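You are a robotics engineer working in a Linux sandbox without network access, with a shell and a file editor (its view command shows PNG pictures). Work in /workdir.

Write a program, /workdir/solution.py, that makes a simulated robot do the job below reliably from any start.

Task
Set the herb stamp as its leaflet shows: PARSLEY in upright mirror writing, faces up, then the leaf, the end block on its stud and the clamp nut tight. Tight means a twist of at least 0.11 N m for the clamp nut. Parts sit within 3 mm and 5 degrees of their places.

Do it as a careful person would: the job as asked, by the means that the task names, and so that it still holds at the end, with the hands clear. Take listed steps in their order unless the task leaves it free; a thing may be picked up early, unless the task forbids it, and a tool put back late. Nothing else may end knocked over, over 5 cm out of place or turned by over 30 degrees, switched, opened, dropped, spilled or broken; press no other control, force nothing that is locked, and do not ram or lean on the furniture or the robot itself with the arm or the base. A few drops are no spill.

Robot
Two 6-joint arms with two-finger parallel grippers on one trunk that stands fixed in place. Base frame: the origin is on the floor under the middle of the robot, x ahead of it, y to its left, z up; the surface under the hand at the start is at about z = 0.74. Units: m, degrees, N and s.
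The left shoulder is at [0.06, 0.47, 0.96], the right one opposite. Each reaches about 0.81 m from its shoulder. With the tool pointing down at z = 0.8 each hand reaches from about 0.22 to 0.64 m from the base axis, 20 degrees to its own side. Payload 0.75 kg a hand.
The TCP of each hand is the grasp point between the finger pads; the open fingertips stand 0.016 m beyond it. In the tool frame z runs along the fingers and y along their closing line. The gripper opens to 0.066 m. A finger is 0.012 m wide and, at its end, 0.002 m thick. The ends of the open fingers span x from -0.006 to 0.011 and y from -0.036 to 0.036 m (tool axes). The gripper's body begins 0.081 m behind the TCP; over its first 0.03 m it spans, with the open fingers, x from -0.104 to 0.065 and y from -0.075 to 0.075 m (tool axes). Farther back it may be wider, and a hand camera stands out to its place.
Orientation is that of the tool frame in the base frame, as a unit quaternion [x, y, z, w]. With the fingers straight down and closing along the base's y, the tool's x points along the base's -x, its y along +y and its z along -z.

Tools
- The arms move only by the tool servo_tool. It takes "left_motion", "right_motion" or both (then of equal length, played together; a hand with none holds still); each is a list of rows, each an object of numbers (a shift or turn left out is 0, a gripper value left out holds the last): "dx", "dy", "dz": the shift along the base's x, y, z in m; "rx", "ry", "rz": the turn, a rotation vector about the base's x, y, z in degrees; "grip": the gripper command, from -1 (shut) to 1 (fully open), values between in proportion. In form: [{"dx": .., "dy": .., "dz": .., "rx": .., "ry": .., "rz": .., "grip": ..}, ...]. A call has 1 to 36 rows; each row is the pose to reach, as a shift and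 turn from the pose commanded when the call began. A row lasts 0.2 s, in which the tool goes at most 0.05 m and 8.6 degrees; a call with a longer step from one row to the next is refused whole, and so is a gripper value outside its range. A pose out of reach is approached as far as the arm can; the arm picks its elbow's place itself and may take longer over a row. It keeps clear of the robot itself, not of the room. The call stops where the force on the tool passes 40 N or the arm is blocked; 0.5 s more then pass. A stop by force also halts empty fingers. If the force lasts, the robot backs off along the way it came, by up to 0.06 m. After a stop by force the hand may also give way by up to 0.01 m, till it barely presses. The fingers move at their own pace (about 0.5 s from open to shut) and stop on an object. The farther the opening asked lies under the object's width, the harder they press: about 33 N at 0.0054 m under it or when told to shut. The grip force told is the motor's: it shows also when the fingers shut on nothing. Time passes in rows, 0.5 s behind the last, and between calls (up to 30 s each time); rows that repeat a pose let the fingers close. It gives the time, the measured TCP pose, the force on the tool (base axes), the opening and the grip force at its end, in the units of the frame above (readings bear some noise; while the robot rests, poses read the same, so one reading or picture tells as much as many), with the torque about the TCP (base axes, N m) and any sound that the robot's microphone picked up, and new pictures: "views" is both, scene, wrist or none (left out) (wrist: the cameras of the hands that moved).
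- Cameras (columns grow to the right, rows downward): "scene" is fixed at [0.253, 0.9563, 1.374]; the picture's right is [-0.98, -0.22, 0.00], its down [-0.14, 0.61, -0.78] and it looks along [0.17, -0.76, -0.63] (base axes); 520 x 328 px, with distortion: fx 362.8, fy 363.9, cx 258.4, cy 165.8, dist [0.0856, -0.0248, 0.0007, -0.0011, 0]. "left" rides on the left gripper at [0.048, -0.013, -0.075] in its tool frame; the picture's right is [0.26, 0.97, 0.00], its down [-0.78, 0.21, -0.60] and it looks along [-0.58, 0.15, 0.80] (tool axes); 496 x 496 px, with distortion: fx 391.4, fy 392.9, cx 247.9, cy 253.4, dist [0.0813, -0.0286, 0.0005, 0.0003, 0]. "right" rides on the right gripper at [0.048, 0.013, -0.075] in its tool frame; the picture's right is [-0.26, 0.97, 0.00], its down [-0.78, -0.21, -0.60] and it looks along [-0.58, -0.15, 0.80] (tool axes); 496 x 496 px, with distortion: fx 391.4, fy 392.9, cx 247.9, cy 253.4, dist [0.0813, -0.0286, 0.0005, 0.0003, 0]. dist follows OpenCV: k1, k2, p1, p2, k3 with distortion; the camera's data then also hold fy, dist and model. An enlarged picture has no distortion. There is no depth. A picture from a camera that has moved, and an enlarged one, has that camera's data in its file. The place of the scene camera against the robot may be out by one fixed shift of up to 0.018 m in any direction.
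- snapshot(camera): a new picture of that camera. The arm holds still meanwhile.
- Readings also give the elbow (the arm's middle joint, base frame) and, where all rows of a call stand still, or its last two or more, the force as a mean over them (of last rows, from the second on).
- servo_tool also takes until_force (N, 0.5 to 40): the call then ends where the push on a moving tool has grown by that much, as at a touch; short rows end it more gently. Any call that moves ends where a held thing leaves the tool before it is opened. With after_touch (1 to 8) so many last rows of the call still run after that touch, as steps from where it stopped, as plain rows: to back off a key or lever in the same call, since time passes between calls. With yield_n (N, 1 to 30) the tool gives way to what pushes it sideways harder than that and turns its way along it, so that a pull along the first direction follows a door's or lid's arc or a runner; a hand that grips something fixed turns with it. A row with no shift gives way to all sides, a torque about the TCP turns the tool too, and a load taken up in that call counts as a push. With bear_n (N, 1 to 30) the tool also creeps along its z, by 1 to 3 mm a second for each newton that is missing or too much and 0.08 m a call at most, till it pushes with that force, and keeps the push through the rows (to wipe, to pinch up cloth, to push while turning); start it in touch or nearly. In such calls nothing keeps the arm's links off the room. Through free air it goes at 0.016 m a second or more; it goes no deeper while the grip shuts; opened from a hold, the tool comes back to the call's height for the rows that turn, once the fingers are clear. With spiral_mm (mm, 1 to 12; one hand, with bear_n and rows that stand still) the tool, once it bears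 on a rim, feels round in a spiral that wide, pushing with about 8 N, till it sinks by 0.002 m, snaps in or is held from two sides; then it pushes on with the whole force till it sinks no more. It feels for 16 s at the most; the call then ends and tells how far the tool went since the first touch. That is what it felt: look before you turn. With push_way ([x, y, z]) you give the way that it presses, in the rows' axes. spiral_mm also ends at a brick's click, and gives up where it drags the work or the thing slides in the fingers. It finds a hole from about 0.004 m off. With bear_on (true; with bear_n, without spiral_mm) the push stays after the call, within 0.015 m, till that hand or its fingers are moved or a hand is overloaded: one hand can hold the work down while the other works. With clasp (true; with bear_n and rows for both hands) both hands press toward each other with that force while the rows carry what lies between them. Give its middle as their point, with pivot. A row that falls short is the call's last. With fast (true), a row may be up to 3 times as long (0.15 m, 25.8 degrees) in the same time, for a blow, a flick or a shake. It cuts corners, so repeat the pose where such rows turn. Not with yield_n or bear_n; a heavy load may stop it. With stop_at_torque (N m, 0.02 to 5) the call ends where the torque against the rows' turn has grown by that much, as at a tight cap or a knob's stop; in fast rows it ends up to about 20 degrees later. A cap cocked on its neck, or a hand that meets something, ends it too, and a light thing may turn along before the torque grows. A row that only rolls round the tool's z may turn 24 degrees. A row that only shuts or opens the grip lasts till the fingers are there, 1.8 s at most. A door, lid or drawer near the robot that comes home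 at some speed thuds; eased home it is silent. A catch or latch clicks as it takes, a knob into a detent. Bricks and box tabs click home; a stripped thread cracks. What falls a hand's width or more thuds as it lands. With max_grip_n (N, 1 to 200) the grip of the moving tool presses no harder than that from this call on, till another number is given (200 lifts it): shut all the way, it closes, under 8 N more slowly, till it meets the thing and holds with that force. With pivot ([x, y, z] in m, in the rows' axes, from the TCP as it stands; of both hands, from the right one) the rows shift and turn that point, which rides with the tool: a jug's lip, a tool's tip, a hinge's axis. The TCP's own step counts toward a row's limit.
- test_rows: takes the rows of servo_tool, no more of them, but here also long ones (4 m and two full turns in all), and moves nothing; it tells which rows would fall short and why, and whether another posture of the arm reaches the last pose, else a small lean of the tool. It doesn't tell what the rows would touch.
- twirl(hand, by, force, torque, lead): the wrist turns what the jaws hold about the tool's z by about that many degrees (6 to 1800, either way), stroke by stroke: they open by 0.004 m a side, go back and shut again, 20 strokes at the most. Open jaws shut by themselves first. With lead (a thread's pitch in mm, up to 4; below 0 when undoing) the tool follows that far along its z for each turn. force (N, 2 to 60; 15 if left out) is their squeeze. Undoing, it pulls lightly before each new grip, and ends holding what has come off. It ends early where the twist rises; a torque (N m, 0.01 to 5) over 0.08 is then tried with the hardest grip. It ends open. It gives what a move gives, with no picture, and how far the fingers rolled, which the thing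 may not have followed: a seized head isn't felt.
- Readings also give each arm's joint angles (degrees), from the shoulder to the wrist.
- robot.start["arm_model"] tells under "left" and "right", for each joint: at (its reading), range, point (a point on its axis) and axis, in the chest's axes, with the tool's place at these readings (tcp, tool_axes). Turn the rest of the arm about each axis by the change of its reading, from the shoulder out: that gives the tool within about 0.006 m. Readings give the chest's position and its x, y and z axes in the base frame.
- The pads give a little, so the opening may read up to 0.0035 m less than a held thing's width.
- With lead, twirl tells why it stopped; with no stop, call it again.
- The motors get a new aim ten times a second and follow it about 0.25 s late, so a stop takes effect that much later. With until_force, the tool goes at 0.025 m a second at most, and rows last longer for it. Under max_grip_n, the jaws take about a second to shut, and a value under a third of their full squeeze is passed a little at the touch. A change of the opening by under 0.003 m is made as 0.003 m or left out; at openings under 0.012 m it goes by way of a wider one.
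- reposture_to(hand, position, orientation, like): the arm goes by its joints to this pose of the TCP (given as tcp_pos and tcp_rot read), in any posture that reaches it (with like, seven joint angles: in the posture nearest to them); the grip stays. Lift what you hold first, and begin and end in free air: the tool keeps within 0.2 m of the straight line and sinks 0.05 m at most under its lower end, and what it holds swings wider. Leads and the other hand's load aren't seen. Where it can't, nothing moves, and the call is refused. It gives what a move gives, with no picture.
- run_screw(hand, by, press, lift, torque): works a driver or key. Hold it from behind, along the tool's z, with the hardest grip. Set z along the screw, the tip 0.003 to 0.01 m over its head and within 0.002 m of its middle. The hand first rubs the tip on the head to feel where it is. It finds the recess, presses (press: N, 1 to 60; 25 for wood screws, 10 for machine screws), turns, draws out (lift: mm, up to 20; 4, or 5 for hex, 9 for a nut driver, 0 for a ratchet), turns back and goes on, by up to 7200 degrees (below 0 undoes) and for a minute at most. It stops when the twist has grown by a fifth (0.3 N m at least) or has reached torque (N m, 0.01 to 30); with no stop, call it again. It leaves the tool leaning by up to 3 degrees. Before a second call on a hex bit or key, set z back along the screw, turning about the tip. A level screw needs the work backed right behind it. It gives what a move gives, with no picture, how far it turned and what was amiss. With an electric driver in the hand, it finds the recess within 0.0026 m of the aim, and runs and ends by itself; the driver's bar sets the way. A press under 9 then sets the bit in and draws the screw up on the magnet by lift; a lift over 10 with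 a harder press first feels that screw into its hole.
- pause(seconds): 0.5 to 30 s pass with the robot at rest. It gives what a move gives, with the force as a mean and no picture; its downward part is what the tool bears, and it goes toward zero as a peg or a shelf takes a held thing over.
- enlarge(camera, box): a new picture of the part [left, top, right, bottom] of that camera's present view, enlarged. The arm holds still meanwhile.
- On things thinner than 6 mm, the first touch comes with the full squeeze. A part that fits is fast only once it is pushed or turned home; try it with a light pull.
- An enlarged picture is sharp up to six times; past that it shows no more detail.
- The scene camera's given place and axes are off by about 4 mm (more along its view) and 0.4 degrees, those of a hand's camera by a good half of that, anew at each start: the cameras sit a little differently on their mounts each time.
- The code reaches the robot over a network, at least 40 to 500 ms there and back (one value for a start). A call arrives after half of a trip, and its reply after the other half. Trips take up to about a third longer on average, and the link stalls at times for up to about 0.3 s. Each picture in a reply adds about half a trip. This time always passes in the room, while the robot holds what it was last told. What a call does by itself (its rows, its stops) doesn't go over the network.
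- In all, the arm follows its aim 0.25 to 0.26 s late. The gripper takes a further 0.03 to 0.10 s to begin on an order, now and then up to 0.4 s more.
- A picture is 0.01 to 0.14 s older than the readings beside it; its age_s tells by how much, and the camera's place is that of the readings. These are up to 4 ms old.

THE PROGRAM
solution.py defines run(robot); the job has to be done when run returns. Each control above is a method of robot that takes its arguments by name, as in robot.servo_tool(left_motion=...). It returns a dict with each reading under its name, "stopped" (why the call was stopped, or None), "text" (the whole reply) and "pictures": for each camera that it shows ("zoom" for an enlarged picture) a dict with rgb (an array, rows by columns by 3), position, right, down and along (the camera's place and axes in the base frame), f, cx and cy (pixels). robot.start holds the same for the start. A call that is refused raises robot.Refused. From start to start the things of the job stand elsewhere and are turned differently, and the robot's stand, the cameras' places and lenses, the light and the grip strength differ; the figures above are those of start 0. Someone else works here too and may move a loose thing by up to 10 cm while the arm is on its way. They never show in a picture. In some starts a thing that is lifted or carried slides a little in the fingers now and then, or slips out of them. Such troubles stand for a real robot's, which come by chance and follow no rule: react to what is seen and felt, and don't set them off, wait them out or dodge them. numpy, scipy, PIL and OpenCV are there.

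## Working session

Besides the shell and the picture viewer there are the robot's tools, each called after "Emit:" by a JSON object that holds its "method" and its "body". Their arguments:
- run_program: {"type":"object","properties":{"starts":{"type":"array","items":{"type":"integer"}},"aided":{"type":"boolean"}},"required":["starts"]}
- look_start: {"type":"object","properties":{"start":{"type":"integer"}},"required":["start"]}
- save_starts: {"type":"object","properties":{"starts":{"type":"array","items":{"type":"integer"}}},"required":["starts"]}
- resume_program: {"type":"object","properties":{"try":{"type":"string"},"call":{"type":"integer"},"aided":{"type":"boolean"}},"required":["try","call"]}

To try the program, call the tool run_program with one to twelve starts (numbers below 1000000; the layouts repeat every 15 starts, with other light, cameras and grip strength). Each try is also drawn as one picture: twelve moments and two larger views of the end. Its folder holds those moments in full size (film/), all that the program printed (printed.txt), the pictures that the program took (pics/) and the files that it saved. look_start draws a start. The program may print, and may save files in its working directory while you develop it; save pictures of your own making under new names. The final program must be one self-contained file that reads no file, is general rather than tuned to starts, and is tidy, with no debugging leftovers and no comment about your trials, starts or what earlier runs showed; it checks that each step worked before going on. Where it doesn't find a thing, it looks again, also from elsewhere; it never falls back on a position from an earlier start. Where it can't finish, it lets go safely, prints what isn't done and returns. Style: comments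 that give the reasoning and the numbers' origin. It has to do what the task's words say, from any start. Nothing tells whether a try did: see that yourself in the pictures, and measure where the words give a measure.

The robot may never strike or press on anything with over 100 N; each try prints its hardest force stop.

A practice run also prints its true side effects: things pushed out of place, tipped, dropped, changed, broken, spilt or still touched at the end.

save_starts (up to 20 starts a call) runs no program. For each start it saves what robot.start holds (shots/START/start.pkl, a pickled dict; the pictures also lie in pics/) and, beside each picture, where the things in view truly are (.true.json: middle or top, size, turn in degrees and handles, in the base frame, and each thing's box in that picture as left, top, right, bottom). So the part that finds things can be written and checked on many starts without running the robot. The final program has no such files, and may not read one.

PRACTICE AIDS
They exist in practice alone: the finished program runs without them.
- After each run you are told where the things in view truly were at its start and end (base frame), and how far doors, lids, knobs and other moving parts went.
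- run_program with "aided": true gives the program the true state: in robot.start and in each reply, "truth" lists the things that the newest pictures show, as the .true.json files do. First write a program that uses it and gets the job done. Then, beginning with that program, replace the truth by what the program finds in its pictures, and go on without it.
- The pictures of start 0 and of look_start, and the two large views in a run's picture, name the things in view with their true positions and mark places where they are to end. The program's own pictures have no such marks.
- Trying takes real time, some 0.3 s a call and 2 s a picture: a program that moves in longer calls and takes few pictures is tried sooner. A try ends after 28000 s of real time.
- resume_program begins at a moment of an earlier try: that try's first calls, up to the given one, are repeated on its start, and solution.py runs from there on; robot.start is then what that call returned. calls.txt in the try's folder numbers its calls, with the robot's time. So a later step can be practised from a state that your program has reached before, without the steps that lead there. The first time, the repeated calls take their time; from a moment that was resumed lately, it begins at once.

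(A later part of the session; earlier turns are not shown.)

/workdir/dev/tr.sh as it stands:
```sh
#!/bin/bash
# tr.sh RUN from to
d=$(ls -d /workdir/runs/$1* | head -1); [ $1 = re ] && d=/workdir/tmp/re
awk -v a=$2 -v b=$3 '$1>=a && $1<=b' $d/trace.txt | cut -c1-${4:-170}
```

```bash
cd /workdir && cat src/50_arm.py src/60_hand.py
```

```text
# ---------------------------------------------------------------------------------------------
# The arms
# ---------------------------------------------------------------------------------------------

DOWN = np.diag([-1.0, 1.0, -1.0])
# Link lengths and joint ranges from robot.start["arm_model"]. The joints are: base, shoulder,
# elbow, forearm roll, wrist pitch and tool roll, the three rolls signed alike for both arms.
ELBOW, FOREARM, HAND = np.array([59.55, 0.0, 300.0]), 300.0, 199.8
UPPER_ARM = np.linalg.norm(ELBOW)
STRAIGHT = turn(EY * 90)
JOINT_LOW = np.array([-172, -100, 22, -110, 6, -172])
JOINT_HIGH = np.array([172, 71, 170, 110, 124, 172])
FULL_OPENING = 66.0
# A joint comes to rest short of its command by sag + friction when it has gone up, and by
# sag - friction when it has gone down. As measured in free moves of both arms, in degrees:
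# the sag for each metre of lever that the hand's weight has about the joint, the friction
# without load, and what a metre of lever adds to it.
SAG = np.array([0.0, -2.5, -1.8, -5.8, -2.4, 0.0])
FRICTION = np.array([0.27, -0.11, 0.38, 0.08, 0.09, 0.26])
LOADED_FRICTION = np.array([0.0, 1.72, 0.0, 0.0, 0.0, 0.0])


def tool(position, yaw, lean=(0, 0, 0)):
    """Fingers down with the camera looking toward yaw, then leant by that rotation vector."""
    return frame(turn(lean) @ turn(EZ * yaw) @ DOWN, position)


def backed(T, distance):
    return T @ shift(z=-distance)


def yaw_of(T):
    upright = turn(swing(T[:3, 2], -EZ)) @ T[:3, :3]
    return heading(-upright[:, 0])


class Arm:
    """One arm. It moves by its joints, as each has its own dead band to be made up for."""

    def __init__(self, robot, side):
        self.robot, self.side = robot, side
        model = robot.start["arm_model"][side]
        self.shoulder = 1000 * (np.array(robot.start["chest position"]) + model["point"][1])
        self.signs = np.array([model["axis"][0][2], 1, 1, model["axis"][0][2], 1, model["axis"][0][2]])
        # What has to be added to the joints' readings to give their true angles.
        self.offsets = np.zeros(6)
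        self.read(robot.start)
        self.forget_command()

    def forward(self, q):
        R = turn(EZ * q[0]) @ turn(EY * q[1])
        p = self.shoulder + R @ ELBOW
        R = R @ turn(EY * (q[2] - 90))
        p = p + R[:, 0] * FOREARM
        R = R @ turn(EX * q[3]) @ turn(EY * q[4]) @ turn(EX * q[5])
        return frame(R @ STRAIGHT, p + R[:, 0] * HAND)

    def backward(self, T):
        """The joint angles for that pose, or None beyond the arm's length."""
        wrist = T[:3, 3] - HAND * T[:3, 2] - self.shoulder
        out, far = np.hypot(*wrist[:2]), np.linalg.norm(wrist)
        if not 50 < far < UPPER_ARM + FOREARM:
            return None
        rise = np.arctan2(wrist[2], out) + np.arccos(
            (UPPER_ARM ** 2 + far ** 2 - FOREARM ** 2) / (2 * UPPER_ARM * far))
        shoulder = np.degrees(np.arctan2(ELBOW[2], ELBOW[0]) - rise)
        pitch = heading((out - UPPER_ARM * np.cos(rise), UPPER_ARM * np.sin(rise) - wrist[2]))
        hand = (turn(EZ * heading(wrist)) @ turn(EY * pitch)).T @ T[:3, :3] @ STRAIGHT.T
        return np.array([heading(wrist), shoulder, pitch + 90 - shoulder,
                         heading((-hand[2, 0], hand[1, 0])),
                         heading((hand[0, 0], np.hypot(hand[0, 1], hand[0, 2]))),
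                         heading((hand[0, 2], hand[0, 1]))])

    def spare(self, T):
        """How many degrees the tightest joint has left at that pose; below 0 out of reach."""
        q = self.backward(T)
        if q is None:
            return -99.0
        return float(np.minimum(q - self.offsets - JOINT_LOW, JOINT_HIGH - q + self.offsets).min())

    def lags(self, q):
        """Each joint's sag and friction in that posture."""
        drops = [backed(self.forward(q + step), HAND / 2)[2, 3] for step in (0, *0.01 * np.eye(6))]
        lever = (drops[0] - drops[1:]) / np.radians(0.01) / 1000
        return SAG * lever, FRICTION + LOADED_FRICTION * np.abs(lever)

    def bearing(self, point):
        return heading(point[:2] - self.shoulder[:2])

    def read(self, reply):
        """The angles read to 0.1 degree only; the TCP's place, read to 0.1 mm, refines them."""
        q = np.delete(reply[self.side + "_joint angles"], 2) * self.signs
        here = self.forward(q)[:3, 3]
        slope = np.stack([self.forward(q + 0.01 * e)[:3, 3] - here for e in np.eye(6)], 1) * 100
        miss = 1000 * np.array(reply[self.side + "_tcp_pos"]) - here
        self.joints = q + slope.T @ np.linalg.solve(slope @ slope.T + 9 * np.eye(3), miss)
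        self.pose = self.forward(self.joints + self.offsets)
        self.opening = 1000 * reply[self.side + "_gripper_width"]
        self.twist = reply[self.side + "_torque"][2]
        self.reply = reply

    def call(self, control, **arguments):
        try:
            self.read(control(**arguments))
        except self.robot.Refused as refusal:
            raise Trouble(str(refusal)) from refusal

    def forget_command(self):
        """The robot has set its command itself: after a stop, to where the arm is."""
        self.command, self.aim, self.sure = self.forward(self.joints), self.pose, False

    def renew_command(self):
        """Rows go on from the last command, but this call takes a pose in the base frame.
        It needs free air."""
        T = self.forward(self.joints + self.lags(self.joints)[0])
        self.call(self.robot.reposture_to, hand=self.side, position=(T[:3, 3] / 1000).tolist(),
                  orientation=Rotation.from_matrix(T[:3, :3]).as_quat().tolist(),
                  like=list(self.reply[self.side + "_joint angles"]))
        self.command, self.aim, self.sure = T, self.pose, True

    def route(self, start, end, pace):
        """Poses about pace apart. They swing round the shoulder, so they stay within reach."""
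        ends = []
        for T in (start, end):
            out = T[:3, 3] - self.shoulder
            back = turn(-EZ * heading(out))
            roll = self.backward(T)[5]
            ends.append(np.r_[heading(out), np.hypot(*out[:2]), T[2, 3],
                              wrap(yaw_of(T) - heading(out) + roll) - roll,
                              back @ swing(-EZ, T[:3, 2])])
        change = ends[1] - ends[0]
        length = np.linalg.norm([np.radians(change[0]) * max(e[1] for e in ends), *change[1:3]])
        angle = abs(change[0] + change[3]) + np.linalg.norm(change[4:]) + 0.5 * abs(change[0])
        count = int(max(length / pace, angle / min(7.0, pace), 1) + 0.999)
        # The last step is split, as the soft arm overshoots when it is stopped abruptly.
        for k in [*range(1, count), *([count - 0.4, count - 0.1] if length > 12 else []), count]:
            bearing, out, z, yaw, *lean = ends[0] + change * k / count
            about = turn(EZ * bearing)
            place = self.shoulder * (1, 1, 0) + about @ (out, 0, z)
            yield tool(place, bearing + yaw, about @ lean)

    def passable(self, *poses):
        """Whether the route through the poses stays within reach and needs no wrist flip."""
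        if min(self.spare(T) for T in poses) < -4:
            return False
        route = [poses[0]] + [T for a, b in zip(poses, poses[1:]) for T in self.route(a, b, 40)]
        if min(self.spare(T) for T in route[1:]) < min(0.5, self.spare(poses[0])):
            return False
        return np.abs(np.diff([self.backward(T) for T in route], axis=0)).max() < 35

    def move(self, *targets, pace=30.0, opening=None, touching=False, **options):
        """Goes through the targets. While touching, it goes on from its last aim, which may lie
        inside what it touches."""
        start = self.aim if touching else self.pose
        last, way, commands = self.backward(start), np.zeros(6), []
        for target in targets:
            for T in self.route(start, target, pace):
                q = self.backward(T)
                way = np.where(np.abs(q - last) > 0.04, np.sign(q - last), way)
                last = np.where(np.abs(q - last) > 0.04, q, last)
                sag, friction = self.lags(q - self.offsets)
                resting = q - self.offsets + sag
                commands.append(resting + way * friction)
            start = target
        pushed = commands[-1]
        # Taking the push off again stops the joints from creeping on.
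        commands += [pushed] * 2 + [pushed if touching else resting]
        self.aim = start
        stopped = self.send([self.forward(c) for c in commands], opening, **options)
        # A miss of over a centimetre is no dead band: the robot may have changed its command.
        self.sure &= touching or np.linalg.norm(self.pose[:3, 3] - start[:3, 3]) < 10
        return stopped

    def send(self, poses, opening=None, views="none", **options):
        """Commands the poses, a row each, and returns why the robot stopped, if it did."""
        steps, last = [], self.command
        for T in poses:
            # A row may go 50 mm and 8.6 degrees at most.
            spin = rotvec_of(T[:3, :3] @ last[:3, :3].T)
            count = int(max(np.linalg.norm(T[:3, 3] - last[:3, 3]) / 48, np.linalg.norm(spin) / 8.3)) + 1
            steps += [frame(turn(spin * k / count) @ last[:3, :3],
                            last[:3, 3] + (T[:3, 3] - last[:3, 3]) * k / count)
                      for k in range(1, count + 1)]
            last = T
        while steps:
            # Twenty rows keep a call's whole turn below 180 degrees.
            part, steps = steps[:20], steps[20:]
            rows = [dict(zip(("dx", "dy", "dz", "rx", "ry", "rz"), map(float, np.r_[
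                (T[:3, 3] - self.command[:3, 3]) / 1000, rotvec_of(T[:3, :3] @ self.command[:3, :3].T)])))
                for T in part]
            if opening is not None:
                rows[0]["grip"] = 2 * opening / FULL_OPENING - 1
            self.call(self.robot.servo_tool, **{self.side + "_motion": rows},
                      views="none" if steps else views, **options)
            self.command = part[-1]
            if self.reply["stopped"]:
                self.forget_command()
                return self.reply["stopped"]
        return None

    def roll(self, to, sink=0.0, **options):
        """Turns the last joint alone to that angle; the others stay where their friction holds them."""
        angle = to - self.backward(self.command)[5]
        shares = np.linspace(0, 1, int(abs(angle) / 8) + 2)[1:]
        stopped = self.send([self.command @ frame(turn(EZ * angle * share), EZ * sink * share)
                             for share in (*shares, 1, 1)], **options)
        self.aim = self.pose
        return stopped

    def grip(self, opening, **options):
        self.send([self.command] * 3, opening, **options)


# ---------------------------------------------------------------------------------------------
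# The hand and its camera
# ---------------------------------------------------------------------------------------------

# A finger's outline in the tool's axes, measured in the hand's pictures, y from its inner face:
# the corners of its tip, and the directions of the two edges that run back from there.
TIP_NEAR, TIP_FAR = np.array([9.1, 0.1, 16.5]), np.array([-0.7, 0.0, 16.2])
TIP_OUTER = TIP_NEAR + (0, 1.6, 0)
BACK_NEAR, BACK_FAR = np.array([0.21, 0.40, -1.0]), np.array([-0.35, 0.10, -1.0])
# The underside of a carried thing clears the blocks on the board and in the holder (38 mm), even
# if it has slid by 5 mm and the outstretched arm is 8 mm lower than it is reckoned to be.
LIFT = 60.0
CARRY = TABLE + LIFT
# At this height the hand passes over everything on the table, and sees a good part of it.
HIGH = TABLE + 240
# From this far back along the tool, a thing shows whole between the open fingers.
HOVER = 55.0


def on_both_fingers(points, opening):
    return [(np.asarray(points, float) + (0, opening / 2, 0)) * (1, side, 1) for side in (1, -1)]


class OpenFingers:
    step, crease_trust = 1.0, 1.0

    def edges(self, eye, step):
        one = np.vstack([line_edge(TIP_NEAR - EX, TIP_FAR + EX, -EY, RIM, 0.7),
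                         line_edge(TIP_OUTER + 3 * BACK_NEAR, TIP_OUTER + 18 * BACK_NEAR, EX, RIM, 1),
                         line_edge(TIP_FAR + 2 * BACK_FAR, TIP_FAR + 30 * BACK_FAR, -EY, RIM, 2)])
        one[:, 1] += FULL_OPENING / 2
        return np.vstack([one, one * (1, -1, 1, 1, -1, 1, 1, -1, 1, 1)])


class Hand(Arm):
    """An arm with its camera."""

    def __init__(self, robot, side):
        super().__init__(robot, side)
        camera = robot.start["pictures"][side]
        axes = np.array([camera["right"], camera["down"], camera["along"]]).T
        self.mount = inverse(self.pose) @ frame(Rotation.from_matrix(axes).as_matrix(),
                                                1000 * np.array(camera["position"]))
        self.f, self.centre, self.size = camera["f"], (camera["cx"], camera["cy"]), camera["rgb"].shape[1::-1]
        lens = [np.array([[self.f, 0, camera["cx"]], [0, fy, camera["cy"]], [0, 0, 1]])
                for fy in (camera.get("fy", self.f), self.f)]
        self.straighten = cv2.initUndistortRectifyMap(
            lens[0], np.array(camera.get("dist", np.zeros(5))), None, lens[1], self.size, cv2.CV_32FC1)
        self.inside = cv2.erode(cv2.remap(np.ones(self.size[::-1], np.float32), *self.straighten,
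                                          cv2.INTER_NEAREST), disc(2), borderValue=0)
        self.gains = np.ones(3, np.float32)
        # The thing in the fingers, its pose in the tool's axes, and the grasp that it was taken in.
        self.held, self.hold, self.grasp = None, None, None
        # How often the hand has been stopped on its way.
        self.bumps = 0

    @property
    def empty(self):
        """Whether the shut fingers hold nothing: the thinnest part is 12 mm thick."""
        return self.opening < 8

    @property
    def screens(self):
        """What the held thing hides from the camera."""
        return [(self.held.shape, self.pose @ self.hold)] if self.held else []

    def shut(self):
        self.grip(0)

    def go(self, *targets, **options):
        if not self.passable(self.pose, *targets):
            raise Trouble("a pose is out of reach")
        if stopped := self.move(*targets, **options):
            self.bumps += not self.empty
            raise Trouble(stopped)

    def close_in(self, target, tolerance):
        """Corrects the pose a few times, till it is within the tolerances along the tool's axes."""
        nudge = np.zeros(3)
        for tries in range(6):
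            miss = inverse(self.pose) @ target
            excess = (np.abs(miss[:3, 3]) - tolerance).max()
            if excess < 0 and angle_between(miss[:3, 2], EZ) < 1.5:
                return
            # The joints' friction alone leaves a few millimetres, and less with each try.
            if excess > 9 - 1.3 * tries and tries > 1:
                raise Trouble("something is in the hand's way")
            if tries < 5:
                self.go(shift(*nudge) @ target)
                nudge = np.clip(nudge + 0.5 * (target - self.pose)[:3, 3], -1.5, 1.5)

    def back_off(self, opening):
        """Opens and draws back along the fingers or, where the arm is too short for that, upward."""
        self.grip(opening)
        inward = 0.4 * HOVER * unit(self.shoulder - self.pose[:3, 3])
        ways = [(backed(self.pose, 20), backed(self.pose, HOVER)),
                (shift(z=20) @ self.pose, shift(z=HOVER) @ self.pose),
                (shift(*inward + HOVER * EZ) @ self.pose,)]
        self.go(*next((way for way in ways if self.passable(self.pose, *way)), ways[0]), pace=15)

    def raised(self, T):
        """The pose, lifted till a held thing or the empty fingertips pass over all that lies about."""
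        outline = apply(self.hold, self.held.corners) if self.held else [TIP_NEAR, TIP_FAR]
        return shift(z=max(CARRY - apply(T, outline)[:, 2].min(), 0)) @ T

    def tucked(self, T):
        """The pose high up and close in, in line with T, from which the arm gets anywhere."""
        bearing, roll = self.bearing(T[:3, 3]), np.clip(self.backward(T)[5], -160, 160)
        return tool(self.shoulder * (1, 1, 0) + turn(EZ * bearing) @ (360, 0, HIGH), bearing - roll)

    def travel(self, target, opening=None):
        """Goes to the target from free air. It stays low only between two low poses, which lie
        among the job's flat parts: the clay extruder beside them is tall."""
        if self.spare(target) < 0.5:
            raise Trouble("a pose is out of reach")
        for _ in range(2):
            if not self.sure:
                self.renew_command()
            high = [int(T[2, 3] > HIGH - 40) for T in (self.pose, target)]
            start, end = self.raised(self.pose), self.raised(target)
            tucked = [self.tucked(self.pose), self.tucked(target)]
            ways = [[start, end]] * (high[0] == high[1] and not self.bumps) + [
                [start, *tucked[high[0]:2 - high[1]], end], [start, *tucked, end], tucked]
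            ways = [[T for T in way if min(np.linalg.norm(T - U) for U in (self.pose, target)) > 3] + [target]
                    for way in ways]
            way = next((way for way in ways if self.passable(self.pose, *way)), None)
            if way is None:
                raise Trouble("there is no way to a pose")
            self.go(*way, opening=opening)
            if self.sure:
                return

    def clear_of_fingers(self, opening, margin=2):
        """Which pixels show the room."""
        hidden, lens = np.zeros(self.size[::-1], np.uint8), View(None, self.f, self.centre, self.mount, None)
        outline = [TIP_NEAR, TIP_FAR, TIP_OUTER, TIP_OUTER + 75 * BACK_NEAR, TIP_FAR + 75 * BACK_FAR,
                   TIP_FAR + 75 * BACK_FAR + (20, 25, 0)]
        for finger in on_both_fingers(outline, opening):
            cv2.fillConvexPoly(hidden, cv2.convexHull(np.round(lens.project(finger)).astype(np.int32)), 1)
        return self.inside * (1 - cv2.dilate(hidden, disc(margin)))

    def shoot(self):
        """A picture without distortion, with the joints' readings and the opening at the time."""
        self.send([self.command], views="wrist")
        rgb = self.reply["pictures"][self.side]["rgb"].astype(np.float32)
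        return np.clip(cv2.remap(rgb, *self.straighten, cv2.INTER_CUBIC), 0, 255), self.joints, self.opening

    def develop(self, shot):
        rgb, joints, opening = shot
        view = View(rgb * self.gains, self.f, self.centre,
                    self.forward(joints + self.offsets) @ self.mount, self.clear_of_fingers(opening))
        view.hand, view.joints = self, joints
        return view

    def look(self):
        return self.develop(self.shoot())

    def calibrate_camera(self, shots):
        """Takes the white balance from the grey table and the camera's seat from the open fingers.

        In the mean of several pictures the room blurs away and the fingers stay sharp."""
        mean = np.mean([shot[0] for shot in shots], axis=0)
        table = np.median(mean[:self.size[1] // 2][self.clear_of_fingers(FULL_OPENING, 20)[:self.size[1] // 2] > 0], axis=0)
        self.gains = (table.mean() / table).astype(np.float32)
        view, fingers = View(mean, self.f, self.centre, self.mount, self.inside), OpenFingers()
        light = blur(np.log(mean.mean(2) + 10), 2.0)

        def contrast(pose):
            _, uv, normal = edges_in_picture(view, pose, edges)
            return np.tanh(2 * (sample(light, uv + 3 * normal) - sample(light, uv - 3 * normal))).sum()

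        # The seat differs by a few millimetres from the one that is told.
        edges, span = fingers.edges(None, None), np.arange(-9, 9.1, 1.0)
        tries = (frame(None, self.mount[:3, :3] @ d) for d in itertools.product(span, span, span[::3]))
        fit = fit_shape(view, fingers, max(tries, key=contrast), (5, 5, 5, 0.2, 0.2, 0.2), reach=6.0)
        self.mount = inverse(fit.pose) @ self.mount
        return fit.support > 0.5
```

```bash
cd /workdir && bash dev/tr.sh 054_start267 287 331 170
```

```text
 287   move r [441.9 -181.9 851.3|y-94.9 l8.5] off [4.  0.1 6. ] F [ 0.3  0.  -0.2] w38.0
 287  seek E
 287   PRINT Looking for the E
 287   look_round E [ 453.2 -181.8  785.1] 200
 287    look_over [ 453.2 -181.8  785.1] 130 955.00
 288      renewed right [446.0 -181.9 857.6|y-95.4 l8.9] 733.70
 290      move r [354.3 -299.9 955.0|y55.0 l20.0] off [-0.8 -0.5  1.5] F [-0.4 -1.7 -0.2] w66.0
 293      move r [260.0 -600.0 980.0|y-0.0 l0.0] off [ 0.2  0.3 -0. ] F [ 0.4  0.  -0.4] w66.0
 295      move l [354.9 -40.9 955.0|y-85.0 l10.0] off [ 0.5 -0.3  3.6] F [ 0.8 -1.2  0.2] w66.0
 296    look_over [ 453.2 -181.8  785.1] 200 980.00
 298      move l [260.0 600.0 980.0|y-0.0 l0.0] off [-0.1 -0.2  0.4] F [1.4 0.4 0.9] w66.0
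 300      move r [358.7 -219.2 980.0|y40.0 l20.0] off [-0.5 -1.1  0.9] F [-1.1 -0.4 -0.1] w66.0
 302      move r [358.7 -219.2 980.0|y90.0 l20.0] off [ 0.4 -0.1 -0.4] F [ 0.3  0.7 -0.3] w66.0
 304      move r [520.3 -302.3 980.0|y70.0 l20.0] off [-1.1  0.2  2.6] F [-4.7 -2.  -1.1] w66.0
 305  found E [446.8 -182.6 761.2|54.8 -0.5 84.0] true [ 457 -183  765] y-95 t55
 305 inspect
 308   move r [459.0 -133.8 847.1|y-94.8 l0.0] off [-0.3 -0.7  0.4] F [-1.7 -1.3 -0.3] w66.0
 309   track holder sup 0.94 seen 0.64 d [0.3 -0.0 0.3|1.0 0.2 -0.0] -> [454.3 -188.9 742.3|1.0 0.2 -94.8]
 309   seen holder [ 454.2 -188.9  750.3] y-94.8 true [ 452 -189  758] y-94 t0
 309   track P sup 0.87 seen 0.42 d [0.4 -0.4 -0.0|0.0 -0.0 0.4] -> [446.7 -273.5 750.3|0.0 -0.0 -94.4]
 309   sits P True
 309   track A sup 0.82 seen 0.39 d [0.0 -0.5 -0.0|-0.0 0.1 -0.3] -> [448.1 -256.2 750.3|-0.0 0.1 -95.1]
 309   sits A True
 309   track R sup 0.83 seen 0.48 d [-0.1 -0.1 -0.1|-0.0 0.0 -1.0] -> [449.9 -239.2 750.2|-0.0 0.0 -95.8]
 309   sits R True
 309   track S sup 0.85 seen 0.48 d [-0.2 0.2 -0.2|0.0 0.1 0.1] -> [451.6 -222.2 750.2|0.0 0.1 -94.7]
 309   sits S True
 309   track L sup 0.80 seen 0.56 d [-0.3 -0.2 -0.1|-0.4 -0.0 -0.5] -> [452.6 -205.1 750.3|-0.4 -0.0 -95.3]
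 309   sits L True
 309 ferry E
 309  take E grasp(right w17 lean15 skew9 along0 cost218)
 312    move r [475.2 -183.1 840.8|y-177.0 l15.0] off [-0.2  0.6  0.4] F [ 0.2  0.3 -0.6] w38.0
 313    track None sup 0.77 seen 1.00 d [0.2 -2.7 -2.4|0.6 0.9 -0.5] -> [446.5 -182.4 757.6|55.4 0.4 84.5]
 313    seen E [ 458.7 -183.5  766. ] y84.5 true [ 457 -183  765] y-95 t55
 314    move r [461.0 -183.1 783.9|y-176.6 l15.8] off [4.8 0.1 8.7] F [-0.5 -1.8  7.9] w38.2
 315    track None sup 0.78 seen 1.00 d [0.4 -0.3 0.4|0.2 0.2 0.2] -> [447.0 -182.0 757.6|55.7 0.4 84.8]
 315    seen E [ 459.3 -183.1  766. ] y84.8 true [ 457 -183  765] y-95 t55
 316    move r [461.6 -182.7 783.9|y-176.3 l16.0] off [5.2 0.4 8.6] F [2.5 0.7 7.1] w38.2
 317    move r [460.1 -182.9 782.4|y-176.3 l16.0] off [ 6.9  0.3 10.1] F [ 3.5 -0.7  8.1] w38.0
 317 PRINT Trouble: something is in the hand's way
 317 recover
 318   grip 52.00 w52.0 f0 [465.1 -179.1 793.1|y-176.1 l14.6]
 319   move r [478.9 -178.3 846.3|y-176.1 l14.6] off [-1.2 -0.1 -0.5] F [-2.7 -1.8 -0.2] w52.0
 319 inspect
 320   renewed right [477.7 -178.5 846.1|y-176.2 l14.7] 836.90
 323   move r [458.8 -134.1 847.3|y-94.8 l0.0] off [ 0.3 -1.1  0. ] F [ 0.6  0.3 -0.3] w66.0
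 324   track holder sup 0.94 seen 0.65 d [-0.0 -0.1 0.1|0.9 0.2 0.0] -> [454.1 -188.9 742.4|0.9 0.2 -94.8]
 324   seen holder [ 453.9 -188.9  750.4] y-94.8 true [ 452 -189  758] y-94 t0
 324   track P sup 0.89 seen 0.42 d [0.5 -0.4 -0.0|-0.0 0.0 0.6] -> [446.4 -273.6 750.4|-0.0 0.0 -94.2]
 324   sits P True
 324   track A sup 0.81 seen 0.40 d [0.1 -0.5 -0.0|-0.0 0.1 0.0] -> [447.8 -256.2 750.4|-0.0 0.1 -94.8]
 324   sits A True
 324   track R sup 0.83 seen 0.44 d [-0.1 -0.2 -0.1|-0.1 0.0 -0.8] -> [449.5 -239.1 750.3|-0.1 0.0 -95.6]
 324   sits R True
 324   track S sup 0.82 seen 0.47 d [-0.3 -0.5 -0.1|-0.1 0.1 -0.3] -> [450.7 -222.0 750.3|-0.1 0.1 -95.1]
 324   sits S True
 324   track L sup 0.77 seen 0.66 d [-0.5 -0.4 -0.0|-0.3 -0.1 -1.0] -> [452.2 -204.8 750.4|-0.3 -0.1 -95.8]
 324   sits L True
 324 ferry E
 324  take E grasp(right w17 lean0 skew0 along0 cost282)
 325    move r [459.8 -183.1 837.0|y-5.2 l0.0] off [-0.8  0.3  0.1] F [-1.2 -0.6 -0.3] w35.0
 326    track None sup 0.68 seen 1.00 d [0.7 5.6 -0.9|2.2 0.1 -2.2] -> [443.2 -180.9 761.7|57.8 2.2 83.6]
 326    seen E [ 455.8 -182.   769.6] y83.6 true [ 457 -183  765] y-95 t56
 327    move r [456.9 -181.7 785.6|y-6.4 l2.9] off [0.9 1.8 8.9] F [-2.7 -0.3 10.6] w35.2
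 328    track None sup 0.63 seen 0.99 d [0.1 -4.6 0.3|-0.9 -0.1 2.2] -> [445.9 -181.3 758.0|57.0 0.4 84.7]
 328    seen E [ 458.3 -182.4  766.1] y84.7 true [ 457 -183  765] y-95 t56
 329    move r [459.2 -182.4 782.1|y-5.3 l1.3] off [-1.3 13.1 12. ] F [-0.8  5.  10. ] w34.4
 330    move r [459.8 -183.9 780.6|y-5.3 l1.3] off [-1.7 15.4 12.7] F [-1.9  5.2 10.3] w34.0
 330 PRINT Trouble: something is in the hand's way
 330 recover
 331   grip 48.00 w47.6 f0 [458.0 -167.8 795.3|y-4.5 l1.8]
```

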